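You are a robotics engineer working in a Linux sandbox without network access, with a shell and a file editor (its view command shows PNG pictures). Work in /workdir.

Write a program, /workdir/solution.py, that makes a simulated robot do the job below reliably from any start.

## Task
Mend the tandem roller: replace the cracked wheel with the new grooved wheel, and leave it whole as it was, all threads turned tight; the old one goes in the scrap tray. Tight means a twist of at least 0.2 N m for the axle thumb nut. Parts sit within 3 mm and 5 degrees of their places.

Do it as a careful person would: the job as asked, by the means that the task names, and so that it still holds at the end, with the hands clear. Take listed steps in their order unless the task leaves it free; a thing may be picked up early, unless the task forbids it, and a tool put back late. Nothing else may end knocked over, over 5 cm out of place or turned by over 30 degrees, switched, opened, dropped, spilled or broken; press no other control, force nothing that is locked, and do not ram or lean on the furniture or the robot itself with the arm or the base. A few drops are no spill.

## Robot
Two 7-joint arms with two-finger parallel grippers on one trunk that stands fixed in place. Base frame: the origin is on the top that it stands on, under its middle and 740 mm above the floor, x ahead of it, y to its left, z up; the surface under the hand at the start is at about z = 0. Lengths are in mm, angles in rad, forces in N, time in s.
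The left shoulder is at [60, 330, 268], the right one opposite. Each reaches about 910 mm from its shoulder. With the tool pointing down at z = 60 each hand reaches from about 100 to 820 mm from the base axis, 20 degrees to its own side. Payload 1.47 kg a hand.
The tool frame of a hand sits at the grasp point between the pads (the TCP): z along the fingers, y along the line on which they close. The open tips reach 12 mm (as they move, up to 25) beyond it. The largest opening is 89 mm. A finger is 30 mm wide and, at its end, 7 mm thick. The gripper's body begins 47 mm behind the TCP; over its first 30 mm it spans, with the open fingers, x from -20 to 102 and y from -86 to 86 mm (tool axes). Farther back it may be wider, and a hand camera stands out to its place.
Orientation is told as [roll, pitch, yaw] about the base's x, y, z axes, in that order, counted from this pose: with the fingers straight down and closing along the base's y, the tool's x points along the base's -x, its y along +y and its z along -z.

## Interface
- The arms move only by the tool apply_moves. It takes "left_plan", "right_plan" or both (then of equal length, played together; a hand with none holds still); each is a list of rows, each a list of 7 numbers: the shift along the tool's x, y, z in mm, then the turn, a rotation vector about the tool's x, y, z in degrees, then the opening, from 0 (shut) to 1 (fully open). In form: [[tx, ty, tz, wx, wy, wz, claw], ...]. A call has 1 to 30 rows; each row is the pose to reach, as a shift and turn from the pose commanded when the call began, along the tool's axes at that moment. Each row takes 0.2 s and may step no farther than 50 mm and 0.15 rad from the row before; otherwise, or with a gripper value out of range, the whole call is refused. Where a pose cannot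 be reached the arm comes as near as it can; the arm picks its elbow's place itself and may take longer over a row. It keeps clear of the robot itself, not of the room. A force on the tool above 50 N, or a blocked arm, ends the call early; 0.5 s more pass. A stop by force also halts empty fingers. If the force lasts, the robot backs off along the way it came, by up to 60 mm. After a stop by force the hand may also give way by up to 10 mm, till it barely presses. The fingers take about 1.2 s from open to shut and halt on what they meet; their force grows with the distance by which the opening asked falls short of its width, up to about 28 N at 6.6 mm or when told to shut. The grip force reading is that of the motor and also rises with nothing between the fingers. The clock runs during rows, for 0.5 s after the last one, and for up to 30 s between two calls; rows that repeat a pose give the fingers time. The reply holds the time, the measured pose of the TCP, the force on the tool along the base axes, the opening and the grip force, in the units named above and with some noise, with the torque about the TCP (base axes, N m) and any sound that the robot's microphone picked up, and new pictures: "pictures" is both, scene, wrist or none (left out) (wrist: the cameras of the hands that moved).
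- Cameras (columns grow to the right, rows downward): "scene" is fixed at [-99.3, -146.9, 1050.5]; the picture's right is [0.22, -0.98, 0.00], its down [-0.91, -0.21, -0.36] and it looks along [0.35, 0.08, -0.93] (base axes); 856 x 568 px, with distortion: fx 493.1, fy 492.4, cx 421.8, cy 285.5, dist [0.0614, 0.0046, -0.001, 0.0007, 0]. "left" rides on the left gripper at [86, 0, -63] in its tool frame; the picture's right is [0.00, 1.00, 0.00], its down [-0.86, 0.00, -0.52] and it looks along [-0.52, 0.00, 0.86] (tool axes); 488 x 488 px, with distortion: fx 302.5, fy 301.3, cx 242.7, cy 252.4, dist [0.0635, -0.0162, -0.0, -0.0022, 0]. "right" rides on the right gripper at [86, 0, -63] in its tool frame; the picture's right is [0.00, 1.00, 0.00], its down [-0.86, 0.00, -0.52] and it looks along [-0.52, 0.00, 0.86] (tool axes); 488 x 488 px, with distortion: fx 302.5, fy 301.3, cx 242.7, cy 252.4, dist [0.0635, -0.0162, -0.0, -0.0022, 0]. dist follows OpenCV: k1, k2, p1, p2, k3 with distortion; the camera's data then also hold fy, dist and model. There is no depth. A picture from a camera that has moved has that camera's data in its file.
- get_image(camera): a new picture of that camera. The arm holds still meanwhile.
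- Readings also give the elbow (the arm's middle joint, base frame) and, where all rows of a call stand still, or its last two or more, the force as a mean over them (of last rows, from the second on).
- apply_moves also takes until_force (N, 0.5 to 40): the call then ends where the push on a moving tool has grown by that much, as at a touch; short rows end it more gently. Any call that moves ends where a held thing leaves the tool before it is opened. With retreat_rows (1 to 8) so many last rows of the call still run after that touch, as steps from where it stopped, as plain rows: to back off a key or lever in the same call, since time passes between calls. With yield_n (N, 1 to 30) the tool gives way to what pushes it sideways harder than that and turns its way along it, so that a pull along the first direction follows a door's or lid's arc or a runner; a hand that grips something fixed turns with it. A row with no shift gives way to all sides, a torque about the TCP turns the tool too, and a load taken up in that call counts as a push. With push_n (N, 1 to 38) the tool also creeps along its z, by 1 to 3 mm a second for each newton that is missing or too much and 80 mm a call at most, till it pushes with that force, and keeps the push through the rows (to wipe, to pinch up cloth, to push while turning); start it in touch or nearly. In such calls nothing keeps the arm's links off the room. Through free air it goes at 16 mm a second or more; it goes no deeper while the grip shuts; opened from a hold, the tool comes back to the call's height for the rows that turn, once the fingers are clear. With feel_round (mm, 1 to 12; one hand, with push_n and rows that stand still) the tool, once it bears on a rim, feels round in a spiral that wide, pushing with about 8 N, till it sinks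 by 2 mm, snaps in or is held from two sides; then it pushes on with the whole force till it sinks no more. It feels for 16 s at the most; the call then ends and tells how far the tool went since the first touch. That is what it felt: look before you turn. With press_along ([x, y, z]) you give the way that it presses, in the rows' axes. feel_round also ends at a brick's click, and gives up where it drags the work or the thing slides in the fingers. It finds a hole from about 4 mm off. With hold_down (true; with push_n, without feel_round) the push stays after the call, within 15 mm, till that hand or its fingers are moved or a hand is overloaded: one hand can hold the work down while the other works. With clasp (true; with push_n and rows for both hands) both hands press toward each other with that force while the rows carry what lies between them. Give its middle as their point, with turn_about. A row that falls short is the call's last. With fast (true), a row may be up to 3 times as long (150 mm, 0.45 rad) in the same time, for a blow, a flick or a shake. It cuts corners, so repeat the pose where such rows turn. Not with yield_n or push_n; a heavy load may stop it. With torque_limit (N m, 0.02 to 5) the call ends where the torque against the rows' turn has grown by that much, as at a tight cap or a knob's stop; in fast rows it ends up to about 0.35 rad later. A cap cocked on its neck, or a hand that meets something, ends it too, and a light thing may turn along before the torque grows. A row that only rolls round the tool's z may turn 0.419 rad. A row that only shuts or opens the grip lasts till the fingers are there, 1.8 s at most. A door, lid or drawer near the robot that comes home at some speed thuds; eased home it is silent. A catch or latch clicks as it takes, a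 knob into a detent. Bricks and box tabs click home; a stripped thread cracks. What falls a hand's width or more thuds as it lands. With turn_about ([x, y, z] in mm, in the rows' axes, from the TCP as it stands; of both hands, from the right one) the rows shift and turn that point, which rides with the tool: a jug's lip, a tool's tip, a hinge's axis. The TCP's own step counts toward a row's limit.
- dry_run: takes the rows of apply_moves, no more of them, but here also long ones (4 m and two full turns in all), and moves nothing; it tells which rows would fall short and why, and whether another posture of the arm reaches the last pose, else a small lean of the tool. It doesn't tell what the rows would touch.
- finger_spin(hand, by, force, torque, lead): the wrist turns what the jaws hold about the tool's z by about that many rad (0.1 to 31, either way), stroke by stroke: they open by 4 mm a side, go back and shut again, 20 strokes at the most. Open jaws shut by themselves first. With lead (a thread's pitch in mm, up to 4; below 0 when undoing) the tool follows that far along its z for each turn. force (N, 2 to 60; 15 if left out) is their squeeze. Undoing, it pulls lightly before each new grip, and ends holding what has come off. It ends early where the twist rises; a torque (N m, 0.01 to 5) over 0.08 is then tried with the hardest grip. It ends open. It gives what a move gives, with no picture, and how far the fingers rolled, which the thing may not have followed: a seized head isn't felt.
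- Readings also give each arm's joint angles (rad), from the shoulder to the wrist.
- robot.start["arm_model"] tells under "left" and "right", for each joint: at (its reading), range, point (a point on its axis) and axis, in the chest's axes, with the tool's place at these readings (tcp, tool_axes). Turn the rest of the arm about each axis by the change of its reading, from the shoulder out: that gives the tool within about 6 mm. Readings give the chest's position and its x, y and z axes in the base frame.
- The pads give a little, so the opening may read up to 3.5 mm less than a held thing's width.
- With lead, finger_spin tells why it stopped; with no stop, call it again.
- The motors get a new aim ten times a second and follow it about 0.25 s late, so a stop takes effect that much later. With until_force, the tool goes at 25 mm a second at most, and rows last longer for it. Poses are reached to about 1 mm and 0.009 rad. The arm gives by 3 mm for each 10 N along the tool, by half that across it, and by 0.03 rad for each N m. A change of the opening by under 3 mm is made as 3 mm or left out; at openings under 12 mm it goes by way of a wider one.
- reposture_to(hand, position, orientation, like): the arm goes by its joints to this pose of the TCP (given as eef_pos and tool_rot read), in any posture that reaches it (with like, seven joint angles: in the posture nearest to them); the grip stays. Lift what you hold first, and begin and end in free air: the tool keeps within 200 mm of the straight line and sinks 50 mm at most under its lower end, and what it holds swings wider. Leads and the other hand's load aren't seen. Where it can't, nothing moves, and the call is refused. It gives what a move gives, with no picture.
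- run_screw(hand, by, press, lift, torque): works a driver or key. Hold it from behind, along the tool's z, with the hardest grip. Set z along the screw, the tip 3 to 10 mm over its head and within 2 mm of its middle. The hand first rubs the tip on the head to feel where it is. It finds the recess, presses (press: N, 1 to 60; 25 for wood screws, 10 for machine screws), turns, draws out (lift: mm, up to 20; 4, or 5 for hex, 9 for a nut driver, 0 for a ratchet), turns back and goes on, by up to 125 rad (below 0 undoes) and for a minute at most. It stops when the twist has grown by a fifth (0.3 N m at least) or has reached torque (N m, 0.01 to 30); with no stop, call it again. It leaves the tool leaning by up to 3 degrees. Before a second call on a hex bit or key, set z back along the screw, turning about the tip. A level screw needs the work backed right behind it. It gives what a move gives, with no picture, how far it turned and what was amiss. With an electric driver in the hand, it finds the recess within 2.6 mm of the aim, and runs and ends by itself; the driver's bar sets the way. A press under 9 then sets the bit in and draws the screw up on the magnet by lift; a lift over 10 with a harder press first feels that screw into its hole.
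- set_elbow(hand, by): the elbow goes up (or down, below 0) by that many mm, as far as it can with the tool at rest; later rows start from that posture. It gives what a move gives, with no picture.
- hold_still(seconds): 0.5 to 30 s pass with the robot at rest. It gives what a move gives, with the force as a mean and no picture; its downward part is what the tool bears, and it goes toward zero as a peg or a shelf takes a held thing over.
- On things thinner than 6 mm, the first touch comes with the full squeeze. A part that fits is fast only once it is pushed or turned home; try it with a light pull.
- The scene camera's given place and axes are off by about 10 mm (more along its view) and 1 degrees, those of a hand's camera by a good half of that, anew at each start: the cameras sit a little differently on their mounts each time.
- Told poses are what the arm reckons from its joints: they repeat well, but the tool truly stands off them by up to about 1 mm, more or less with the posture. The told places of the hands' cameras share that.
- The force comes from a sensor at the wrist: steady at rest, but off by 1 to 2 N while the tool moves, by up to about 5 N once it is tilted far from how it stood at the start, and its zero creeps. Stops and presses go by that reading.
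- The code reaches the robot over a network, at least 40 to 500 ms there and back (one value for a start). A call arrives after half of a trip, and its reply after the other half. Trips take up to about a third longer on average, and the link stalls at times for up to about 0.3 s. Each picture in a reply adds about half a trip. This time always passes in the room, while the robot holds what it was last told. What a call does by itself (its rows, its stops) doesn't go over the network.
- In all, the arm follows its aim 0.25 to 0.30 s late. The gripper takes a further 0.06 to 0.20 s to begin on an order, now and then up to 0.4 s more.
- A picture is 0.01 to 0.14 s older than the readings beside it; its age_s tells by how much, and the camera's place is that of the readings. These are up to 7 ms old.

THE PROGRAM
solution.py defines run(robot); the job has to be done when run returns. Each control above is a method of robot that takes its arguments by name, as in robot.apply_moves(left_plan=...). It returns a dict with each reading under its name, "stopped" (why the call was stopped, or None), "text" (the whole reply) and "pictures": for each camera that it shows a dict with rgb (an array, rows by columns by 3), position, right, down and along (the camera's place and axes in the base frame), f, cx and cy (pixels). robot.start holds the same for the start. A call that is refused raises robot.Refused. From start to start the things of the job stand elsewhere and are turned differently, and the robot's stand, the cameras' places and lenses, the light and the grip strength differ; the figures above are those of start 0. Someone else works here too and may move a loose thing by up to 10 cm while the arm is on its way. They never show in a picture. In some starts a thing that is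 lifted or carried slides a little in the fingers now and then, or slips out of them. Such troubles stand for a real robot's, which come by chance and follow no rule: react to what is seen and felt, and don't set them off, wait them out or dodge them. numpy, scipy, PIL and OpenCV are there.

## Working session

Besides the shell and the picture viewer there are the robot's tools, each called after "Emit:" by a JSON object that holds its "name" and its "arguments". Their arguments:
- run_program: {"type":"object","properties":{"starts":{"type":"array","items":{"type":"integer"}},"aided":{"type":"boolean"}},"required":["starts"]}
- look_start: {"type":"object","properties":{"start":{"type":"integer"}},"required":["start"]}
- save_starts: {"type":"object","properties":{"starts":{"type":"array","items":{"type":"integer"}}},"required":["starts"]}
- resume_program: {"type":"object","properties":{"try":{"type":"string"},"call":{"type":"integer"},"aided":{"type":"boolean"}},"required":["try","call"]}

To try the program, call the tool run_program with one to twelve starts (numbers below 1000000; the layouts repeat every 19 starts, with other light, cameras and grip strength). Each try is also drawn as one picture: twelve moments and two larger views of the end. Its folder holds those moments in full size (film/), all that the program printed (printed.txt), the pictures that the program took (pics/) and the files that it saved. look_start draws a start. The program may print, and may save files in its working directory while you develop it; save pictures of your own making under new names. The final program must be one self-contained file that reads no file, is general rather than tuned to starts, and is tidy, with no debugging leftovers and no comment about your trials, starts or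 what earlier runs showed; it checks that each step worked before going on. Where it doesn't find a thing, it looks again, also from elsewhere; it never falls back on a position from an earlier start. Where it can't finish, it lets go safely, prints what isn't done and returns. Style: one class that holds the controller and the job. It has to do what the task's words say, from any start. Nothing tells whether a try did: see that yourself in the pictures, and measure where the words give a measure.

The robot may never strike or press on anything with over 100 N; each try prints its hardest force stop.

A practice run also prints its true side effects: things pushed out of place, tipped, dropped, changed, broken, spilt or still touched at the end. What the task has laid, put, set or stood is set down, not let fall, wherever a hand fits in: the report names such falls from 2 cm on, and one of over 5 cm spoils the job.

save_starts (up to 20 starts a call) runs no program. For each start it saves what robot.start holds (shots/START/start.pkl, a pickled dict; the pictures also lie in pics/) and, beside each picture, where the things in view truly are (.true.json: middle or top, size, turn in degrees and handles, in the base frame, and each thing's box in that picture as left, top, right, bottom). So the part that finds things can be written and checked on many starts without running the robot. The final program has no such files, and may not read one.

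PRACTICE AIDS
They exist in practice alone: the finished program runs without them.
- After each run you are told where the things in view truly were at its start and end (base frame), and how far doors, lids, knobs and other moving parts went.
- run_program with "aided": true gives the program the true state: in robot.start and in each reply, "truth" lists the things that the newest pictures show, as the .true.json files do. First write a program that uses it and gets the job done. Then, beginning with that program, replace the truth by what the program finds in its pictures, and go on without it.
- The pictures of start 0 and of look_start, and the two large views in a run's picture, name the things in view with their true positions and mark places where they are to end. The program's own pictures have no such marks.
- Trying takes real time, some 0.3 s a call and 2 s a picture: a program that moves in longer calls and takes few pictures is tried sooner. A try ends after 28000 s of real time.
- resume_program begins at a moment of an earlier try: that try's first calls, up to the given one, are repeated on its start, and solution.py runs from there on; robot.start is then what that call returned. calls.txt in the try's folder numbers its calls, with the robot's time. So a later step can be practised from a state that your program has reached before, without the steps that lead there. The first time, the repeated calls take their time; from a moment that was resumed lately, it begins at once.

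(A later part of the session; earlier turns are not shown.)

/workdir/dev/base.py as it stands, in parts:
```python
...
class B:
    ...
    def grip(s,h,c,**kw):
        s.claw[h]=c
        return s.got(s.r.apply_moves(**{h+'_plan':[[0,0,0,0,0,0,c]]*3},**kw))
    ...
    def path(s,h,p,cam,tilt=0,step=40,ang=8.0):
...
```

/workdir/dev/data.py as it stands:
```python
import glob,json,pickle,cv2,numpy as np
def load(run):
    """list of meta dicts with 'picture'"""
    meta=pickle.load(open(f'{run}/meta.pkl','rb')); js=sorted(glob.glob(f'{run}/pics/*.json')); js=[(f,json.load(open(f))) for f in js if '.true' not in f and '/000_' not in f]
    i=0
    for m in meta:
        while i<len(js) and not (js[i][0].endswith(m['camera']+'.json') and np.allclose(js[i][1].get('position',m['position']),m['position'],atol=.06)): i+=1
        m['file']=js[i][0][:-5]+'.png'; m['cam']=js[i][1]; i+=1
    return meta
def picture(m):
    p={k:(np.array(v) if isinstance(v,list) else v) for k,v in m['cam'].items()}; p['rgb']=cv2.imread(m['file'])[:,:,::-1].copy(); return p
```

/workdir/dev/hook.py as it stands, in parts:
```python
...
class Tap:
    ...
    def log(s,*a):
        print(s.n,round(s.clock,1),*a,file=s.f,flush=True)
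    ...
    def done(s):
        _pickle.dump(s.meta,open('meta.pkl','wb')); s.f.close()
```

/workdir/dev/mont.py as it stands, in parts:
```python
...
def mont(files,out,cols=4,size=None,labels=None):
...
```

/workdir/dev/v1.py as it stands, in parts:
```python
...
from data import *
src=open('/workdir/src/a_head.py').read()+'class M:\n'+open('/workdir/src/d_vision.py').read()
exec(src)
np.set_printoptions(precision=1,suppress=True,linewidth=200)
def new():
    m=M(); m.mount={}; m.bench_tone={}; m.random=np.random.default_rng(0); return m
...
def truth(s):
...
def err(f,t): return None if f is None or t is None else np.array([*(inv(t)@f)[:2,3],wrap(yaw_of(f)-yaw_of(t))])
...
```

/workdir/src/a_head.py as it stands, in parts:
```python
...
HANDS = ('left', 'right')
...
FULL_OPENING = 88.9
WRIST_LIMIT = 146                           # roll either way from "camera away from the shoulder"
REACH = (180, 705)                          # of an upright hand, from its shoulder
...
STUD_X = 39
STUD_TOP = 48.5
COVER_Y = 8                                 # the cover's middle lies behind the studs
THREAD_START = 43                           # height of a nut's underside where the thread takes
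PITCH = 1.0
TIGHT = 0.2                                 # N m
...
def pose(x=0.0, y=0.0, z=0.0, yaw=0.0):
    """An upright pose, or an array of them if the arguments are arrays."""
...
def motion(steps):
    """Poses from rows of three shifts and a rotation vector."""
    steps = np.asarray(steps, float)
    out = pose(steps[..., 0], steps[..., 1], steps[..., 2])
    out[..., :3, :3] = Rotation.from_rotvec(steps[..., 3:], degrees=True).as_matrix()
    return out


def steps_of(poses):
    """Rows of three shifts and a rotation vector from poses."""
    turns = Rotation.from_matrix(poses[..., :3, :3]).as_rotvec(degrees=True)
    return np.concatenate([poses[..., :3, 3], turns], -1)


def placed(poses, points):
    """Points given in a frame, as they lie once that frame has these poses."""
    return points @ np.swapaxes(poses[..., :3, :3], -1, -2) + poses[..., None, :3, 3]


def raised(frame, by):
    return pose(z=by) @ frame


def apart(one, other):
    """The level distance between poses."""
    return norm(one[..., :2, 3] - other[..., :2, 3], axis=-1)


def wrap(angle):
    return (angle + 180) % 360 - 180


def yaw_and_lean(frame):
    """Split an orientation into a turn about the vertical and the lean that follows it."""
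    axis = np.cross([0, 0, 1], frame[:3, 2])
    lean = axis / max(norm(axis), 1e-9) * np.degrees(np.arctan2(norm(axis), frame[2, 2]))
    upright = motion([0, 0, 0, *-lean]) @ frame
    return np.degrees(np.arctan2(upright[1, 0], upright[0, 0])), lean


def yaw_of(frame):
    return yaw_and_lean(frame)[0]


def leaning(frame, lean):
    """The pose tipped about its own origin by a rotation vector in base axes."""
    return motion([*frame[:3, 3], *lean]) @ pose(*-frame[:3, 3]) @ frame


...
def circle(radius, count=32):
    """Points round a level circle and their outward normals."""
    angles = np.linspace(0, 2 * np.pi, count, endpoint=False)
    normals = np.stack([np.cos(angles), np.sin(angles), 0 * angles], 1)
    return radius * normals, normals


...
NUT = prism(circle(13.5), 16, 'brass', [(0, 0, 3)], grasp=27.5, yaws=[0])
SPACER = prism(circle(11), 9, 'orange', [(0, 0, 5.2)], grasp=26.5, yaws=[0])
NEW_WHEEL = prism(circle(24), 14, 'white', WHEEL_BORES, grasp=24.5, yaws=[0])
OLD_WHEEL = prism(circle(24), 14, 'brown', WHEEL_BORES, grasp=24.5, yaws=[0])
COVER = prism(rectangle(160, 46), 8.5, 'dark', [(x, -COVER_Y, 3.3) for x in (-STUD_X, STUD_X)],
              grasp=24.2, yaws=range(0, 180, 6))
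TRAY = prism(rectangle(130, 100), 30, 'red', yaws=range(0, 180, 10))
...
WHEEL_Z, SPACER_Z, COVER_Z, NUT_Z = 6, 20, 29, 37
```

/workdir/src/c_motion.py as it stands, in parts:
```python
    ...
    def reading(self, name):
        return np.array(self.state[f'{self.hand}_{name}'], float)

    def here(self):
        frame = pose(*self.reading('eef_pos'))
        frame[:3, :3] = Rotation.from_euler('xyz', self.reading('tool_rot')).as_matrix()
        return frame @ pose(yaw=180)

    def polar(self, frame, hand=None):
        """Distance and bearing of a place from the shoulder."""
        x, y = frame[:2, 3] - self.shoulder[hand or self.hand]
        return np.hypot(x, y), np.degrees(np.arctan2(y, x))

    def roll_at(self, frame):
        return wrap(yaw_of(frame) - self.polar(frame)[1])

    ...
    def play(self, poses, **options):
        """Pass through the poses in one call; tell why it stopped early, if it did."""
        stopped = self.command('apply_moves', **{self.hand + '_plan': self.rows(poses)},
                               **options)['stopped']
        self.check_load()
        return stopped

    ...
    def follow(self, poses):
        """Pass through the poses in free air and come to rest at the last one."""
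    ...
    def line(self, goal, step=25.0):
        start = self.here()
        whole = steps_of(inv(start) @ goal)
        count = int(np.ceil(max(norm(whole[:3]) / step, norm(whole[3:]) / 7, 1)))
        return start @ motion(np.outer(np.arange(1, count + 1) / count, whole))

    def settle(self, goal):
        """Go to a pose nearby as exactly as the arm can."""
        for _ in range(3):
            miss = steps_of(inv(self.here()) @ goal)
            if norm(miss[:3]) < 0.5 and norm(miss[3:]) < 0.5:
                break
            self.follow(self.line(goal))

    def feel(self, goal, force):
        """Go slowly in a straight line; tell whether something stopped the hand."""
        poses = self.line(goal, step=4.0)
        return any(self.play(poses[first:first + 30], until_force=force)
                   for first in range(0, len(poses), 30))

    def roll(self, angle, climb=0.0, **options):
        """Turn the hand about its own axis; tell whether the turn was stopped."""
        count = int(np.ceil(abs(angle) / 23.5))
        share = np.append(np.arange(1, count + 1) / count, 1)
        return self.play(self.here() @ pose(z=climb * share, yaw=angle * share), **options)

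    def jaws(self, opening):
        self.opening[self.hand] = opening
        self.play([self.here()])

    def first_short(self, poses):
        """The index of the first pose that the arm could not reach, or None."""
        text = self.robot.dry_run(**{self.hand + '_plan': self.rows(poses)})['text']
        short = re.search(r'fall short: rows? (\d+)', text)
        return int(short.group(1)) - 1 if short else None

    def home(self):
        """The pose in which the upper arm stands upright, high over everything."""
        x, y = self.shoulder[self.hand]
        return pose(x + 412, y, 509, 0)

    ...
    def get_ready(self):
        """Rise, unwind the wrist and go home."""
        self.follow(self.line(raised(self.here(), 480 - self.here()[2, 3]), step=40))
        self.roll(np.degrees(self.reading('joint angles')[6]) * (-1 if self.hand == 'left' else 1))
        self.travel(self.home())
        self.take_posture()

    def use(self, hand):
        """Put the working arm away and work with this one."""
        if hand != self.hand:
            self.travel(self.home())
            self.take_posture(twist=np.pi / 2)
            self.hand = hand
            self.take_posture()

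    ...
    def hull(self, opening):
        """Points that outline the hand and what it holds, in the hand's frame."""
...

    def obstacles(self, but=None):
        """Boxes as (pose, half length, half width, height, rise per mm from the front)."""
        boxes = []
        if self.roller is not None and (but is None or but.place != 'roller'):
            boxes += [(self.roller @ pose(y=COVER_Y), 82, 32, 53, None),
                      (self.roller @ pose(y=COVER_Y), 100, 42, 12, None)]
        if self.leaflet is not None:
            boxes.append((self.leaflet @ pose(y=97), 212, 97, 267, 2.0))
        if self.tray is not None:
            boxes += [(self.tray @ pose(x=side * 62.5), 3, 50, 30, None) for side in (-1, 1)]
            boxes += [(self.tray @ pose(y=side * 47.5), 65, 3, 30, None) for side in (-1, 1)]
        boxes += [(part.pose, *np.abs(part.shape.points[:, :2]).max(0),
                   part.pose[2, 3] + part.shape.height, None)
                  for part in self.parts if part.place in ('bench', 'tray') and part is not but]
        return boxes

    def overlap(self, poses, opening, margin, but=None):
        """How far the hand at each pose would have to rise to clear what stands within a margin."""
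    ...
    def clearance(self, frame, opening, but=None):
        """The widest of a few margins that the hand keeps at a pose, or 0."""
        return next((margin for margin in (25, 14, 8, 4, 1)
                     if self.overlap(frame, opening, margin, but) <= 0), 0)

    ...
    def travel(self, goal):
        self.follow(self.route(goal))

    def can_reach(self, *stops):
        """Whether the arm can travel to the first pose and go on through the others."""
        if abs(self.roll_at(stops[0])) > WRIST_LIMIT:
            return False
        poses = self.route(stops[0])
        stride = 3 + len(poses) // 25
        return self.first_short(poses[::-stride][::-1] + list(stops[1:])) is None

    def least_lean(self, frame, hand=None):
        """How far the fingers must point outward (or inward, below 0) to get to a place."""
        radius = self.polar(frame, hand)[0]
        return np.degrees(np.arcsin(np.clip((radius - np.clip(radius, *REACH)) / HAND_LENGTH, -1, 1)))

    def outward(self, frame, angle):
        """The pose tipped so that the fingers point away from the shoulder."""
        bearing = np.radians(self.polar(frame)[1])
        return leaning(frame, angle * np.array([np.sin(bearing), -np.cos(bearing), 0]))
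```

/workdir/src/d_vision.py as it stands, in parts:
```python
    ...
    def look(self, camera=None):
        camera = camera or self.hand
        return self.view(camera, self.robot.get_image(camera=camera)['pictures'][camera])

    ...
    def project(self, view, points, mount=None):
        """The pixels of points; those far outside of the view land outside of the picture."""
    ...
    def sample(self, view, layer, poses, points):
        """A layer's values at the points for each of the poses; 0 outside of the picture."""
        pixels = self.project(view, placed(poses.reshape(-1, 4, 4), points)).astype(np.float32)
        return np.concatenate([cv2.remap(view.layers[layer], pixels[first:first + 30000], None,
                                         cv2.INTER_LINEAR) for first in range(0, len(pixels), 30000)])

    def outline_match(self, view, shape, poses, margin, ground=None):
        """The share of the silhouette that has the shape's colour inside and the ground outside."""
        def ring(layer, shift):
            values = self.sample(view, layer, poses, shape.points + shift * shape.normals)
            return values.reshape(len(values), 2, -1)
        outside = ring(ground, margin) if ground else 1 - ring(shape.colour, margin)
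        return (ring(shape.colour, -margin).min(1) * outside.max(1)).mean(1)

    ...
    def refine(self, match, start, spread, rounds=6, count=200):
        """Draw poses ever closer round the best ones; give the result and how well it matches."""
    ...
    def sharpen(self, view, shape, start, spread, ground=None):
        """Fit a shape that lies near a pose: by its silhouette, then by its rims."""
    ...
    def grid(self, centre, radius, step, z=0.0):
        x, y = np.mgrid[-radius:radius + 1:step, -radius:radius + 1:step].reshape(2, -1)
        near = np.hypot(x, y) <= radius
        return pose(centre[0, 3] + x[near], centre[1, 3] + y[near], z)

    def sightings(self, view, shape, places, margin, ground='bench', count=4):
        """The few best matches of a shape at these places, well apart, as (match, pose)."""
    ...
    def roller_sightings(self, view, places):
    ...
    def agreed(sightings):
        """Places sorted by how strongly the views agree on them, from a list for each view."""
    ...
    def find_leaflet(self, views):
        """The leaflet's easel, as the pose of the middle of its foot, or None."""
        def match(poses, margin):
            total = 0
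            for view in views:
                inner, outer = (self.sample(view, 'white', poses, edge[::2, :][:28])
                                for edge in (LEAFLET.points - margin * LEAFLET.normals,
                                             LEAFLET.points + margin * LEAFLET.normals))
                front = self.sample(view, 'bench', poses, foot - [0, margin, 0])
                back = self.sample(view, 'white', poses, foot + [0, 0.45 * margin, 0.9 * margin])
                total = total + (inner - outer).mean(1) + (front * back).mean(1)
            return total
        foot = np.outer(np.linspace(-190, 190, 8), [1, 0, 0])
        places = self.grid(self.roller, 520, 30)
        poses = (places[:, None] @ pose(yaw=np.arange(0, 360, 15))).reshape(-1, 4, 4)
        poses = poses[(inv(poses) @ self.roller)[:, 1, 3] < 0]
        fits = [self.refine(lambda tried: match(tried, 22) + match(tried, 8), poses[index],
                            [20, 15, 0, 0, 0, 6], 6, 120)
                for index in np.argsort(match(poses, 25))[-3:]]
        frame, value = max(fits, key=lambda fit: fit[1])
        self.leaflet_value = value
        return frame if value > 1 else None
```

```bash
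cd /workdir && cat > src/b_class.py <<'E'

class RollerMender:
    """Finds the things, takes the roller apart, swaps the wheel and builds it up again."""

    def __init__(self, robot):
        self.robot = robot
        self.state = robot.start
        self.shoulder = {hand: np.add(robot.start['arm_model'][hand]['point'][0],
                                      robot.start['chest position'])[:2] for hand in HANDS}
        self.opening = dict.fromkeys(HANDS, FULL_OPENING)
        self.hand = self.main_hand = HANDS[0]
        self.load = self.grip = None        # the part in the hand, and its pose there
        self.mount = {}                     # how a camera sits off its told pose
        self.bench_tone = {}
        self.random = np.random.default_rng(0)
        self.roller = self.leaflet = self.tray = None
        self.overview = []
        self.parts = []

E
cat > src/e_job.py <<'E'
    # ------------------------------------------------------------------ finding things

    def panorama(self):
        """Pictures all round from where the hand is."""
        views = []
        for roll in (140, 70, 0, -70, -140):
            self.roll(roll - self.roll_at(self.here()))
            views.append(self.look())
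        return views

    def survey(self):
        """Find the roller, the leaflet, the tray and the new wheel, and choose the arm."""
        views = [self.view('scene', self.robot.start['pictures']['scene'])]
        for self.hand in HANDS:
            self.get_ready()
        bench = self.grid(pose(400, 0), 720, 6)
        for shift in ((0, 0), (-140, 110), (90, 150)):
            views.append(self.look('scene'))
            for self.hand, inward in zip(HANDS, (-1, 1)):
                self.travel(pose(shift[0], inward * shift[1]) @ self.home())
                views += self.panorama()
                self.travel(self.home())
            found = [self.agreed([self.roller_sightings(view, bench) for view in views]),
                     self.agreed([self.sightings(view, TRAY, self.grid(pose(400, 0), 720, 12), 10)
                                  for view in views]),
                     self.agreed([self.sightings(view, NEW_WHEEL, bench, 6) for view in views])]
            if all(found):
                break
        else:
            raise RuntimeError('the roller, the tray or the new wheel is nowhere to be seen')
        self.overview = views
        self.roller, self.tray, wheel = (places[0] for places in found)
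        self.leaflet = self.find_leaflet(views)
        self.parts = [SimpleNamespace(name='new wheel', shape=NEW_WHEEL, pose=wheel, place='bench')]

        def effort(hand):
            lean = sum(abs(self.least_lean(self.roller @ pose(x), hand)) for x in (-50, 50))
            return lean, self.polar(self.roller, hand)[0]
        self.main_hand, self.hand = sorted(HANDS, key=effort)
        self.use(self.main_hand)

    def measure_roller(self):
        """Look at the nuts from all round: that places the studs and the camera on its hand."""
        self.opening[self.hand] = 75
        bearing = self.polar(self.roller)[1]
        views = []
        for roll, high, aside in ((140, 0, 0), (105, 1, 25), (70, 0, -15), (35, 1, -25), (0, 0, 0),
                                  (-35, 1, 25), (-70, 0, 15), (-105, 1, -25), (-140, 0, 0)):
            for z in (190, 150, 118) if high else (118,):
                goal = pose(*self.roller[:2, 3], z, bearing + roll) @ pose(-10, aside)
                if self.clearance(goal, 75) >= 14 and self.can_reach(goal):
                    self.travel(goal)
                    views.append(self.look())
                    break
        for spread in (8, 1.5):
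            self.calibrate(views, spread)
        self.roller = max((self.roller, self.roller @ pose(yaw=180)), key=lambda frame: sum(
            self.outline_match(view, COVER, frame @ pose(0, COVER_Y, COVER_Z), 3, 'bench')[0]
            for view in views))
        self.leaflet = self.find_leaflet(self.overview + views[1::2])

    def calibrate(self, views, spread):
        marks = []
        for view in views:
            roller, _ = self.refine(
                lambda poses: sum(self.outline_match(view, NUT, poses @ pose(x, 0, NUT_Z), margin)
                                  for x in (-STUD_X, STUD_X) for margin in (3, 9)),
                self.roller, [spread, spread, 0, 0, 0, spread / 2])
            for x in (-STUD_X, STUD_X):
                nut, match = self.sharpen(view, NUT, roller @ pose(x, 0, NUT_Z), [1, 1, 0, 0, 0, 0])
                if match > 0.6:
                    marks.append((view, x, self.project(view, raised(nut, NUT.height)[:3, 3])))
        if len(marks) < 5:
            raise RuntimeError('the nuts of the roller cannot be made out')

        def misses(guess):
            roller = self.roller @ pose(*guess[6:8], NUT_Z + NUT.height, guess[8])
            pixels = [self.project(view, (roller @ pose(x))[:3, 3], motion(guess[:6])) - pixel
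                      for view, x, pixel in marks]
            return np.append(np.ravel(pixels) / 0.5, guess[:6] / [5, 5, 5, 0.6, 0.6, 0.6])
        best = least_squares(misses, np.zeros(9), loss='soft_l1', f_scale=1.5)
        self.note('calibrate', len(marks), best.x, np.std(best.fun[:-6]) * 0.5)
        self.mount[self.hand] = motion(best.x[:6])
        self.roller = self.roller @ pose(*best.x[6:8], 0, best.x[8])

    def hand_poses(self, frame, height, yaws=None, lean_too=False):
        """Hand poses this high over a place: upright where the arm allows, else leaning."""
        bearing = self.polar(frame)[1]
        least = self.least_lean(frame)
        any_yaw = bearing + np.array(sorted(range(-135, 136, 15), key=abs))
        groups = []
        if abs(least) < 3:
            groups.append([pose(*raised(frame, height)[:3, 3], yaw)
                           for yaw in (any_yaw if yaws is None else yaws)])
        if lean_too:
            side = 1 if self.polar(frame)[0] > np.mean(REACH) else -1
            for extra in (3, 7, 12, 18):
                upright = [pose(*frame[:3, 3], yaw) for yaw in ([bearing] if yaws is None else yaws)]
                groups.append([self.outward(place, least + side * extra) @ pose(z=height)
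                               for place in upright])
        return groups

    def choose(self, groups, opening, but=None, back=60, least_room=1):
        """The roomiest pose of the first group that has one which the arm can get down to."""
        for group in groups:
            rooms = [self.clearance(goal, opening, but) for goal in group]
            for index in np.argsort(np.negative(rooms), kind='stable'):
                goal = group[index]
                if rooms[index] >= least_room and self.can_reach(
                        goal @ pose(z=back), raised(goal, min(back, 45)), goal):
                    return goal
        return None

    def recognise(self, view, shape, near, radius, others=()):
        """The pose of a loose thing in a close picture, or None."""
        step = 8 if shape in (TRAY, COVER) else 4
        found = self.sightings(view, shape, self.grid(near, radius, step, near[2, 3]), step)
        for _, frame in found:
            if all(apart(frame, other) > 15 for other in others):
                turn = 3 if len(shape.yaws) > 1 else 0
                frame, match = self.sharpen(view, shape, frame, [4, 4, 0, 0, 0, turn], 'bench')
                self.note('recognise', shape.colour, frame, match)
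                if match > 0.55:
                    return frame
        return None

    def search(self, shape, near, others=()):
        """Look for a loose thing from ever higher up, round where it was last."""
        self.opening[self.hand] = 0 if self.load else FULL_OPENING
        for height, rolls in ((210, (0, 100, -100)), (380, (0, 110, -110))):
            for roll in rolls:
                radius, bearing = self.polar(near)
                spot = pose(*self.shoulder[self.hand], 0, bearing) @ pose(np.clip(radius, 260, 640))
                goal = self.choose([[pose(*spot[:2, 3], height + up, bearing + roll)]
                                    for up in (0, -50, 120)], FULL_OPENING, back=0, least_room=14)
                if goal is not None:
                    self.travel(goal)
                    frame = self.recognise(self.look(), shape, near, 1.2 * height, others)
                    if frame is not None:
                        return frame
        raise RuntimeError('it is nowhere to be seen')

    def find_cracked_wheel(self):
        """The x of the stud whose wheel is the browned one."""
        yaw = yaw_of(self.roller)
        for turn in (-90, 90, -45, 45, 135, -135):
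            goal = self.choose([[pose(*self.roller[:2, 3], 112, yaw + turn)]], 60, back=0)
            if goal is not None:
                self.travel(goal)
                view = self.look()
                tops = self.roller @ pose([-STUD_X, STUD_X], 0, WHEEL_Z + OLD_WHEEL.height)
                brown, white = (self.sample(view, colour, tops, circle(19)[0]).mean(1)
                                for colour in ('brown', 'white'))
                self.note('wheels', brown, white)
                worn = brown - white
                if abs(worn[0] - worn[1]) > 0.6:
                    return (-STUD_X, STUD_X)[np.argmax(worn)]
        raise RuntimeError('it is not clear which wheel is cracked')

    # ------------------------------------------------------------------ taking and laying

    def grasp_yaws(self, shape, frame, on_roller):
        """The hand's yaws for a part: across the cover, and along the roller for what is in it."""
        if shape is COVER:
            yaws = yaw_of(frame) + np.array([0, 180])
            return sorted(yaws, key=lambda yaw: abs(wrap(yaw - self.polar(frame)[1])))
        if on_roller and shape is not NUT:
            return yaw_of(self.roller) + np.array([-90, 90, -80, -100, 80, 100])
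        return None

    def hand_for(self, frame, wanted):
        if abs(self.least_lean(frame, wanted)) <= 15:
            return wanted
        return min(HANDS, key=lambda hand: abs(self.least_lean(frame, hand)))

    def approach(self, part):
        """Hover over a part and see just where it is; give the hand's pose for the grasp."""
        shape, on_roller = part.shape, part.place == 'roller'
        others = [other.pose for other in self.parts if other.shape is shape and other is not part]
        for _ in range(5):
            if part.place == 'lost':
                part.pose, part.place = self.search(shape, part.pose, others), 'bench'
            groups = self.hand_poses(part.pose, shape.grasp,
                                     self.grasp_yaws(shape, part.pose, on_roller), not on_roller)
            for spare in (13,) if on_roller else (22, 10):
                self.opening[self.hand] = shape.width + spare
                goal = self.choose(groups, shape.width + spare, part)
                if goal is not None:
                    break
            else:
                raise RuntimeError('the hand cannot get at it')
            self.travel(goal @ pose(z=60))
            view = self.look()
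            if on_roller:
                turn = 0.5 if shape is COVER else 0
                seen, match = self.sharpen(view, shape, part.pose, [1, 1, 0, 0, 0, turn])
                self.note('on roller', shape.colour, seen, match)
                if match < 0.4 or apart(seen, part.pose) > 5:
                    raise RuntimeError('it is not in its place on the roller')
            else:
                seen = self.recognise(view, shape, part.pose, 130, others)
            if seen is None:
                part.place = 'lost'
                continue
            turn = (yaw_of(seen) - yaw_of(part.pose) + 90) % 180 - 90 if shape is COVER else 0
            expected, part.pose = part.pose, pose(*seen[:3, 3], yaw_of(part.pose) + turn)
            if apart(part.pose, expected) < 15 and abs(turn) < 8:
                return part.pose @ inv(expected) @ goal
        raise RuntimeError('it is not found at rest')

    def close_on(self, part):
        self.jaws(0)
        if abs(self.reading('width') - part.shape.width) > 4.5:
            raise RuntimeError('the fingers did not close on it')

    def take(self, part):
        """Pick a part up from where it is; a nut on its stud is undone first."""
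        goal = self.approach(part)
        self.settle(raised(goal, part.shape.height + 8))
        if self.feel(goal, 6, step=4):
            raise RuntimeError('the fingers met something on the way down')
        self.settle(goal)
        if part.shape is NUT and part.place == 'roller':
            self.undo(part)
        else:
            self.close_on(part)
        if part.shape is not COVER:
            part.pose = pose(*part.pose[:3, 3], yaw_of(self.here()))
        self.load, self.grip = part, inv(self.here()) @ part.pose
        self.grip[1, 3] = 0
        place, part.place = part.place, 'hand'
        rise = STUD_TOP + 8 - part.pose[2, 3] if place == 'roller' else 20
        self.note('hold', part)
        if self.feel(raised(self.here(), rise), 9, step=3):
            self.feel(part.pose @ inv(self.grip), 5)
            self.let_go(part, place)
            raise RuntimeError('it does not lift freely')
        self.note('hold', part)

    def let_go(self, part, place, spare=12):
        part.place, self.load = place, None
        self.jaws(part.shape.width + spare)
        self.follow(self.line(raised(self.here(), 45)))

    def fetch(self, part, hand):
        """Get a part squarely into this hand, by way of the bench if it lies too far off."""
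        for _ in range(3):
            if self.load is None:
                self.use(self.main_hand if part.place == 'roller' else self.hand_for(part.pose, hand))
                self.take(part)
            if self.hand == hand and norm(yaw_and_lean(self.grip)[1]) < 2.5:
                return
            self.park(part, hand)
        raise RuntimeError('it cannot be brought within reach')

    def bench_places(self, part, hands):
        """Free places on the bench that these hands reach, those nearest to the roller first."""
        step, half = 5, 100
        x, y = (np.mgrid[-half:half + 1, -half:half + 1] * step + self.roller[:2, 3, None, None])
        cells = pose(x.ravel(), y.ravel())
        bare = np.max([self.sample(view, 'bench', cells, np.zeros((1, 3))) for view in self.overview], 0)
        bare = cv2.medianBlur(np.uint8(bare.reshape(x.shape) > 0.5), 3)
        room = step * cv2.distanceTransform(np.pad(bare, 1), cv2.DIST_L2, 5)[1:-1, 1:-1]
        places = self.grid(self.roller, 400, 20)
        if part.shape is COVER:
            places = np.concatenate([places @ pose(yaw=yaw_of(self.roller) + turn) for turn in (0, 90)])
        spots = placed(places, np.outer((-60, 0, 60) if part.shape is COVER else (0,), (1, 0, 0)))
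        index = np.rint((spots[..., :2] - self.roller[:2, 3]) / step).astype(int) + half
        good = room[index[..., 0], index[..., 1]].min(1) > 55
        for hand in hands:
            radius = norm(places[:, :2, 3] - self.shoulder[hand], axis=1)
            good &= (radius > REACH[0] + 50) & (radius < REACH[1] - 50)
        for other in self.parts:
            if other is not part and other.place == 'bench':
                good &= norm(spots[..., :2] - other.pose[:2, 3], axis=-1).min(1) > 75
        places = places[good]
        return places[np.argsort(apart(places, self.roller) + 0.3 * apart(places, self.here()))]

    def lay(self, part, goal, place, spare=12):
        """Lower the part in the hand until it rests, and let go."""
        self.travel(raised(goal, 45))
        self.feel(raised(goal, 12), 4, step=4)
        if not self.feel(raised(goal, -10), 4) or self.here()[2, 3] > goal[2, 3] + 11:
            raise RuntimeError('it does not come to rest where it should')
        rest = self.here() @ self.grip
        part.pose = pose(*rest[:2, 3], TRAY_FLOOR if place == 'tray' else 0, yaw_of(rest))
        self.let_go(part, place, spare)

    def park(self, part, for_hand=None):
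        """Set the part in the hand down on a free place on the bench."""
        opening = part.shape.width + 22
        tried = []
        for place in self.bench_places(part, {self.hand, for_hand or self.hand}):
            if any(apart(place, other) < 35 for other in tried):
                continue
            yaws = (0, 180) if part.shape is COVER else range(0, 360, 30)
            goals = [place @ pose(yaw=yaw) @ inv(self.grip) for yaw in yaws]
            goals = [goal for goal in goals if abs(self.roll_at(goal)) < 120
                     and self.clearance(goal, opening) >= 25]
            goals.sort(key=lambda goal: abs(self.roll_at(goal) - self.roll_at(self.here())))
            goal = self.choose([goals[:3]], opening, back=45)
            if goal is not None:
                return self.lay(part, goal, 'bench')
            if goals:
                tried.append(place)
        raise RuntimeError('there is no free place on the bench')

    def view_tray(self):
        """Hover over the tray and see where it stands now."""
        for _ in range(4):
            goal = self.choose(self.hand_poses(self.tray, 128, lean_too=True)
                               + self.hand_poses(self.tray, 105), self.opening[self.hand], back=0)
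            if goal is None:
                raise RuntimeError('the hand cannot get over the tray')
            self.travel(goal)
            view = self.look()
            seen = self.recognise(view, TRAY, self.tray, 130)
            expected, self.tray = self.tray, self.search(TRAY, self.tray) if seen is None else seen
            if seen is not None and apart(seen, expected) < 25:
                return view
        raise RuntimeError('the tray is not found at rest')

    def scrap(self, wheel):
        """Lay the wheel in the hand into the tray and see that it lies there."""
        self.view_tray()
        yaws = yaw_of(self.tray) + np.array([90, -90, 0, 180])
        inward = pose(*self.shoulder[self.hand])
        places = sorted(self.tray @ pose([0, -12, 12], 0, TRAY_FLOOR), key=lambda place: (
            round(abs(self.least_lean(place))), apart(place, self.tray), apart(place, inward)))
        groups = [[goal @ pose(*-self.grip[:2, 3]) for goal in group] for place in places[:2]
                  for group in self.hand_poses(place, -self.grip[2, 3], yaws, lean_too=True)]
        groups = [[raised(goal, TRAY_FLOOR - placed(goal, self.hull(48))[:, 2].min()) for goal in group]
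                  for group in groups]
        goal = self.choose(groups, wheel.shape.width + 8, back=45, least_room=4)
        if goal is None:
            raise RuntimeError('the hand cannot get into the tray')
        self.lay(wheel, goal, 'tray', spare=8)
        self.check_scrapped(wheel)

    def check_scrapped(self, wheel):
        view = self.view_tray()
        found = self.sightings(view, OLD_WHEEL, self.grid(self.tray, 50, 4, TRAY_FLOOR), 4, None)
        self.note('scrapped', found[:1])
        if not found or found[0][0] < 0.4:
            wheel.place = 'lost'
            raise RuntimeError('it does not lie in the tray')
        wheel.pose = found[0][1]

    # ------------------------------------------------------------------ threads

    def roll_range(self):
        """How far the hand can roll either way where it is."""
        start, now = self.here(), self.roll_at(self.here())
        ends = []
        for way in (-1, 1):
            turns = way * np.arange(0, WRIST_LIMIT - way * now + 1, 10.0)
            poses = start @ pose(yaw=turns)
            blocked = self.overlap(poses, NUT.width + 13, 14, self.parts[-1]) > 0
            short = self.first_short(poses)
            count = min(np.argmax(blocked) if blocked.any() else len(turns),
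                        len(turns) if short is None else short - 1)
            ends.append(now + turns[max(count - 1, 0)])
        if ends[1] - ends[0] < 50:
            raise RuntimeError('the hand has no room to turn')
        return ends

    def regrip(self, nut, roll):
        """Open, roll back and take the nut again, squarely on its axis."""
        if self.opening[self.hand] == 0:
            self.jaws(NUT.width + 11)
        self.roll(roll - self.roll_at(self.here()))
        self.settle(pose(*raised(nut.pose, NUT.grasp)[:3, 3], yaw_of(self.here())))
        self.close_on(nut)

    def stroke(self, nut, to_roll, **options):
        """Turn the nut, following its thread; tell whether the turn was stopped."""
        before = self.roll_at(self.here())
        stopped = self.roll(to_roll - before, PITCH * (to_roll - before) / 360, **options)
        climb = PITCH * (self.roll_at(self.here()) - before) / 360
        nut.pose[2, 3] = np.clip(nut.pose[2, 3] + climb, NUT_Z, THREAD_START)
        nut.turns += abs(climb) / PITCH
        return stopped

    def undo(self, nut):
        """Turn a nut until a light pull lifts it; it ends in the fingers."""
        low, high = self.roll_range()
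        nut.turns = 0
        while nut.turns < 12:
            self.regrip(nut, low)
            if self.stroke(nut, high):
                raise RuntimeError('the hand met something while it turned the nut')
            start = self.here()
            if nut.pose[2, 3] > THREAD_START - 0.3 and not self.feel(raised(start, 6), 4, step=1):
                nut.pose = raised(nut.pose, self.here()[2, 3] - start[2, 3])
                return
        raise RuntimeError('the nut does not come off')

    def tighten(self, nut):
        """Run a nut down from the start of its thread, and turn it tight."""
        low, high = self.roll_range()
        nut.turns = 0
        if self.roll_at(self.here()) < low + 30:
            self.regrip(nut, high)
        while not self.stroke(nut, low, torque_limit=0.15,
                              step=23.5 if nut.pose[2, 3] > NUT_Z + 1.2 else 11):
            if nut.turns > THREAD_START - NUT_Z + 3:
                raise RuntimeError('the nut does not get tight')
            self.regrip(nut, high)
        self.note('ran down', nut.turns)
        if nut.turns < THREAD_START - NUT_Z - 1.5:
            raise RuntimeError('the nut jams on its thread')
        self.jaws(NUT.width + 11)
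        slack = self.reading('ft_torque')[2]
        self.regrip(nut, min(high, max(self.roll_at(self.here()), low + 130)))
        twist = 0
        for count in range(26):
            self.roll(-5)
            twist = max(twist, self.reading('ft_torque')[2] - slack)
            if twist > 1.45 * TIGHT or (count > 14 and twist > 1.2 * TIGHT):
                break
        self.note('twist', twist, count)
        if twist < 1.1 * TIGHT:
            raise RuntimeError('the nut is not tight enough')
        nut.pose[2, 3] = NUT_Z

    # ------------------------------------------------------------------ putting on the studs

    def see_grip(self):
        """Measure how the part lies in the fingers."""
        shape, expected = self.load.shape, self.here() @ self.grip
        view = self.look()
        seen, match = self.sharpen(view, shape, expected, [1.5, 0.7, 0, 0, 0, 0])
        self.note('grip', steps_of(inv(expected) @ seen), match)
        return inv(self.here()) @ seen

    def mount_part(self, part):
        """Put the part in the hand over its stud or studs, down to its seat."""
        seat = part.seat if part.shape is not NUT else pose(*part.seat[:2, 3], THREAD_START)
        yaws = self.grasp_yaws(part.shape, seat, True)
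        if part.shape is COVER:
            yaws = [yaw_of(seat) - yaw_of(self.grip)]
        over = STUD_TOP + 10 - seat[2, 3]
        part.place = 'roller'
        goal = self.choose(self.hand_poses(seat, part.shape.grasp, yaws), part.shape.width + 12,
                           part, back=over)
        part.place = 'hand'
        if goal is None:
            raise RuntimeError('the hand cannot get to its seat')
        self.travel(raised(goal, over))
        self.grip = self.see_grip()
        goal = goal @ pose(*-self.grip[:3, 3] - [0, 0, part.shape.grasp])
        self.settle(raised(goal, over - 5))
        for _ in range(3):
            self.feel(raised(self.here(), goal[2, 3] - 5 - self.here()[2, 3]), 6, step=2.5)
            gap = self.here()[2, 3] - goal[2, 3]
            self.note('gap', gap)
            if gap < 2.5:
                break
            self.play([self.here()] * 10, push_n=8, feel_round=4)
        else:
            self.follow(self.line(raised(goal, over)))
            self.park(part)
            raise RuntimeError('it does not go down to its seat')
        part.pose = seat.copy()
        if part.shape is NUT:
            part.place, self.load = 'roller', None
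            self.tighten(part)
        self.let_go(part, 'roller')

    # ------------------------------------------------------------------ the job

    def back_off(self):
        """After a mishap, free the hand and lift it clear."""
        if self.load is None and self.opening[self.hand] == 0:
            self.jaws(min(self.reading('width') + 12, FULL_OPENING))
        if self.here()[2, 3] < 90:
            self.feel(raised(self.here(), 90 - self.here()[2, 3]), 15, step=4)

    def transfer(self, part, deliver, hand=None):
        """Bring a part from wherever it is to where it belongs, with a few tries."""
        for tries_left in reversed(range(6)):
            try:
                self.fetch(part, hand or self.main_hand)
                return deliver(part)
            except RuntimeError as trouble:
                self.note('TROUBLE', part.name, str(trouble))
                if not tries_left:
                    raise RuntimeError(f'{part.name}: {trouble}') from trouble
                try:
                    self.back_off()
                except RuntimeError:
                    continue

    def roller_part(self, name, shape, x, y, z):
        seat = self.roller @ pose(x, y, z)
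        self.parts.append(SimpleNamespace(name=name, shape=shape, seat=seat, pose=seat.copy(),
                                          place='roller'))
        return self.parts[-1]

    def mend(self):
        self.survey()
        self.measure_roller()
        new_wheel = self.parts[0]
        cover = self.roller_part('cover', COVER, 0, COVER_Y, COVER_Z)
        nuts = [self.roller_part('thumb nut', NUT, x, 0, NUT_Z) for x in (-STUD_X, STUD_X)]
        for part in nuts + [cover]:
            self.transfer(part, self.park)
        x = self.find_cracked_wheel()
        spacer = self.roller_part('spacer', SPACER, x, 0, SPACER_Z)
        old_wheel = self.roller_part('cracked wheel', OLD_WHEEL, x, 0, WHEEL_Z)
        new_wheel.seat = old_wheel.seat
        self.transfer(spacer, self.park)
        self.transfer(old_wheel, self.scrap, self.hand_for(self.tray, self.main_hand)
                      if abs(self.least_lean(self.tray)) > 30 else self.main_hand)
        for part in [new_wheel, spacer, cover] + nuts:
            self.transfer(part, self.mount_part)
        self.travel(raised(self.here(), 60))

    def note(self, *things):
        pass

E
python3 - <<'E'
s=open('src/c_motion.py').read()
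s=s.replace('''    def feel(self, goal, force):
        """Go slowly in a straight line; tell whether something stopped the hand."""
        poses = self.line(goal, step=4.0)''','''    def feel(self, goal, force, step=2.0):
        """Go slowly in a straight line; tell whether something stopped the hand."""
        poses = self.line(goal, step)''')
s=s.replace("def roll(self, angle, climb=0.0, **options):","def roll(self, angle, climb=0.0, step=23.5, **options):").replace("count = int(np.ceil(abs(angle) / 23.5))","count = int(np.ceil(abs(angle) / step + 1e-6))")
s=s.replace("but is None or but.place != 'roller'","not on_roller").replace("""    def obstacles(self, but=None):
        \"\"\"Boxes as (pose, half length, half width, height, rise per mm from the front).\"\"\"
        boxes = []
        if self.roller is not None and (not on_roller):""","""    def obstacles(self, but=None):
        \"\"\"Boxes as (pose, half length, half width, height, rise per mm from the front).\"\"\"
        boxes = []
        if self.roller is not None and (but is None or but.place != 'roller'):""")
open('src/c_motion.py','w').write(s)
s=open('src/a_head.py').read()
s=s.replace("PITCH = 1.0","TRAY_FLOOR = 4\nPITCH = 1.0")
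open('src/a_head.py','w').write(s)
s=open('src/e_job.py').read()
s=s.replace("def roll_range(self):","def roll_range(self, nut):").replace("self.parts[-1]) > 0","nut) > 0").replace("self.roll_range()","self.roll_range(nut)").replace("step = 8 if shape in (TRAY, COVER) else 4","step = 8 if len(shape.yaws) > 1 else 4")
open('src/e_job.py','w').write(s)
s=open('src/d_vision.py').read()
s=s.replace("        self.leaflet_value = value\n","        self.note('leaflet', frame, value)\n")
open('src/d_vision.py','w').write(s)
E
cat > dev/drive.py <<'E'
def _fmt(x):
    if isinstance(x,np.ndarray):
        if x.shape==(4,4): return '<%.1f %.1f %.1f y%.1f l%.1f>'%(*x[:3,3],yaw_of(x),norm(yaw_and_lean(x)[1]))
        return str(np.round(x,2).tolist())
    if isinstance(x,(float,np.floating)): return '%.2f'%x
    if isinstance(x,(list,tuple)): return '['+', '.join(_fmt(y) for y in x)+']'
    if isinstance(x,SimpleNamespace): return getattr(x,'name','?')
    return str(x)
class Dev(RollerMender):
    def note(s,*a):
        if a[0]=='hold':
            s.look(); s.robot.meta[-1]['grip']=s.grip.copy()
        s.robot.log('##',*[_fmt(x) for x in a])
        if a[0]=='TROUBLE': s.robot.troubles.append(f'{s.robot.n}:{a[1]}:{a[2][:50]}')
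        if a[0]=='twist': s.robot.troubles.append('tw%.2f'%a[1])
        if a[0] in('recognise','on roller','grip','hold') and s.robot.lasttruth:
            p=s.here()[:2,3]; T=[t for t in s.robot.lasttruth if 'centre' in t and t['name'] not in('leaflet','tandem roller carriage') and norm(np.array(t['centre'][:2])-p)<45]
            s.robot.log('   truth',*[f"{t['name'][:7]}{t['centre']}y{t['yaw']}t{t['tilt']}" for t in T])
    def see_grip(s):
        g=s.grip.copy(); out=RollerMender.see_grip(s); s.robot.meta[-1]['grip']=g; return out
def run(robot):
    t=Tap(robot); t.troubles=[]; m=Dev(t); t.ctl=m
    try: m.mend(); print('DONE',end=' ')
    except Exception as e: t.log(_tb.format_exc()); print('FAIL',repr(e)[:200],end=' ')
    print(*t.troubles); t.done()
E
cat > mk.sh <<'E'
#!/bin/bash
cd /workdir; cat src/a_head.py src/b_class.py src/c_motion.py src/d_vision.py src/e_job.py dev/hook.py dev/drive.py > solution.py; python3 -c "import solution" && wc -l solution.py
E
chmod +x mk.sh; ./mk.sh; python3 -m pyflakes solution.py 2>/dev/null | head
```

```text
1117 solution.py
```

```bash
cd /workdir && cat > dev/v2.py <<'E'
import sys; sys.path.insert(0,'/workdir/dev'); sys.path.insert(0,'/workdir')
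from data import *
from solution import *
from solution import _fmt
import pickle,time
class Off(RollerMender):
    def note(s,*a): print('  ##',*[_fmt(x) for x in a])
def new(s=0):
    return Off(SimpleNamespace(start=pickle.load(open(f'/workdir/shots/{s%19}/start.pkl','rb'))))
if __name__=='__main__':
  import v1
  for run in sys.argv[1:]:
    s=int(run.split('start')[1]); meta=load(run); m=new(s); t=v1.truth(s); print(run)
    k=[i for i,x in enumerate(meta) if x['camera']=='scene'][1]
    views=[m.view(x['camera'],picture(x)) for x in meta[11:k]]; m.hand=meta[11]['camera']
    m.roller=t['roller']@pose(8,-10,0,3); t0=time.time()
    for sp in (8,1.5,1.5): m.calibrate(views,sp)
    print(v1.err(m.roller,t['roller']),time.time()-t0)
    print([sum(m.outline_match(view, COVER, f @ pose(0, COVER_Y, COVER_Z), 3, 'bench')[0] for view in views) for f in (m.roller,m.roller@pose(yaw=180))])
    for x in meta[k+1:]:
        v=m.view(x['camera'],picture(x))
        if apart(x['hand'],t['wheel'])<30: f=m.recognise(v,NEW_WHEEL,t['wheel']@pose(20,20),130); print('wheel',v1.err(f,t['wheel']))
        else: f=m.recognise(v,TRAY,t['tray']@pose(20,20),130); print('tray',v1.err(f,t['tray']))
E
sed -i 's/^src=open/M_=0\nsrc=open/; s/^def new():/M.note=lambda s,*a:setattr(s,"leaflet_value",a[-1])\ndef new():/' dev/v1.py; python3 dev/v2.py runs/012_start*
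```

```text
runs/012_start0
  ## calibrate 8 [-6.84, 5.4, -0.48, -0.14, 0.55, 0.24, -8.69, 10.74, -3.01] 0.16
  ## calibrate 11 [-6.57, 5.44, -0.1, -0.09, 0.47, 0.26, 0.07, -0.01, -0.13] 0.31
  ## calibrate 10 [-6.81, 5.27, -0.45, -0.17, 0.55, 0.19, -0.04, -0.03, 0.13] 0.13
[-1.2  0.2 -0. ] 2.9675586223602295
[np.float32(4.250396), np.float32(1.8106068)]
  ## recognise white <317.3 240.2 0.0 y0.0 l0.0> 0.98
wheel [0.3 1.2 0. ]
  ## recognise white <317.4 240.3 0.0 y0.0 l0.0> 0.98
wheel [0.4 1.3 0. ]
runs/012_start13
  ## calibrate 8 [-1.83, 1.61, -12.27, 0.25, 0.2, -0.58, -6.57, 11.25, -3.08] 0.49
  ## calibrate 10 [-1.84, 1.27, -12.88, 0.17, 0.2, -0.48, 0.01, 0.01, 0.03] 0.28
  ## calibrate 10 [-1.52, 0.96, -12.98, 0.09, 0.12, -0.51, -0.07, 0.08, 0.03] 0.34
[ 0.8  1.  -0. ] 3.111955165863037
[np.float32(4.2202687), np.float32(1.5266532)]
  ## recognise red <250.1 77.0 0.0 y-0.2 l0.0> 0.40
  ## recognise red <182.3 77.4 0.0 y-0.4 l0.0> 0.00
  ## recognise red <315.1 76.8 0.0 y0.7 l0.0> 0.00
tray None
  ## recognise white <727.8 -6.6 0.0 y0.0 l0.0> 0.97
wheel [-1.2 -0.6  0. ]
  ## recognise white <728.0 -6.8 0.0 y0.0 l0.0> 0.76
wheel [-1.  -0.8  0. ]
runs/012_start5
  ## calibrate 5 [0.59, 1.59, 8.11, -0.37, 0.27, 0.09, -7.97, 10.88, -2.82] 0.15Traceback (most recent call last):
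  File "/workdir/dev/v2.py", line 17, in <module>
    for sp in (8,1.5,1.5): m.calibrate(views,sp)
                           ~~~~~~~~~~~^^^^^^^^^^
  File "/workdir/solution.py", line 608, in calibrate
    raise RuntimeError('the nuts of the roller cannot be made out')
RuntimeError: the nuts of the roller cannot be made out
```

```bash
cd /workdir && cat > dev/show.py <<'E'
import cv2,numpy as np
def draw(m,view,rgb,shape,frame,layer=None,size=330,pad=1.5):
    from solution import placed
    px=m.project(view,placed(frame,shape.points)); c=(px.min(0)+px.max(0))/2; r=max(px.max(0)-px.min(0))/2*pad; k=size/(2*r)
    A=np.float32([[k,0,size/2-k*c[0]],[0,k,size/2-k*c[1]]])
    im=cv2.warpAffine(rgb[:,:,::-1].copy(),A,(size,size),flags=cv2.INTER_CUBIC)
    im=(255*(im/255.)**.7).astype('u1')
    for p in m.project(view,placed(frame,np.vstack([shape.rims,shape.points[:len(shape.points)//2:2]]))): cv2.circle(im,tuple(int(v) for v in (p-c)*k+size/2),1,(255,0,255),-1)
    ly=cv2.warpAffine(np.dstack([view.layers['bench']*.6,view.layers[layer or shape.colour],view.layers[layer or shape.colour]]).astype('f4'),A,(size,size))
    return im,(ly*255).astype('u1')
E
cat > /tmp/t.py <<'E'
import sys; sys.path.insert(0,'/workdir/dev')
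from v2 import *; import v1; from show import draw; from mont import mont
A=[];B=[];L=[]
for s,mt in ((5,[0.59, 1.59, 8.11, -0.37, 0.27, 0.09]),(13,[-1.84, 1.27, -12.88, 0.17, 0.2, -0.48])):
    run=f'runs/012_start{s}'; meta=load(run); m=new(s); t=v1.truth(s); k=[i for i,x in enumerate(meta) if x['camera']=='scene'][1]; m.mount[meta[11]['camera']]=motion(mt)
    for x in meta[11:k]:
        p=picture(x); v=m.view(x['camera'],p)
        for u in (-39,39):
            f,q=m.sharpen(v,NUT,t['roller']@pose(u,0,37),[1.5,1.5,0,0,0,0])
            if q<.75: a,b=draw(m,v,p['rgb'],NUT,f,size=240); A+=[a,b]; L+=['%d %.2f'%(s,q),'']
    if s==13:
        p=picture(meta[k+1]); v=m.view('left',p); A+=draw(m,v,p['rgb'],TRAY,t['tray'],size=240); L+=['','']
mont(A,'v/a.png',8,None,L)
E
python3 /tmp/t.py
```

```text
(no output)
```

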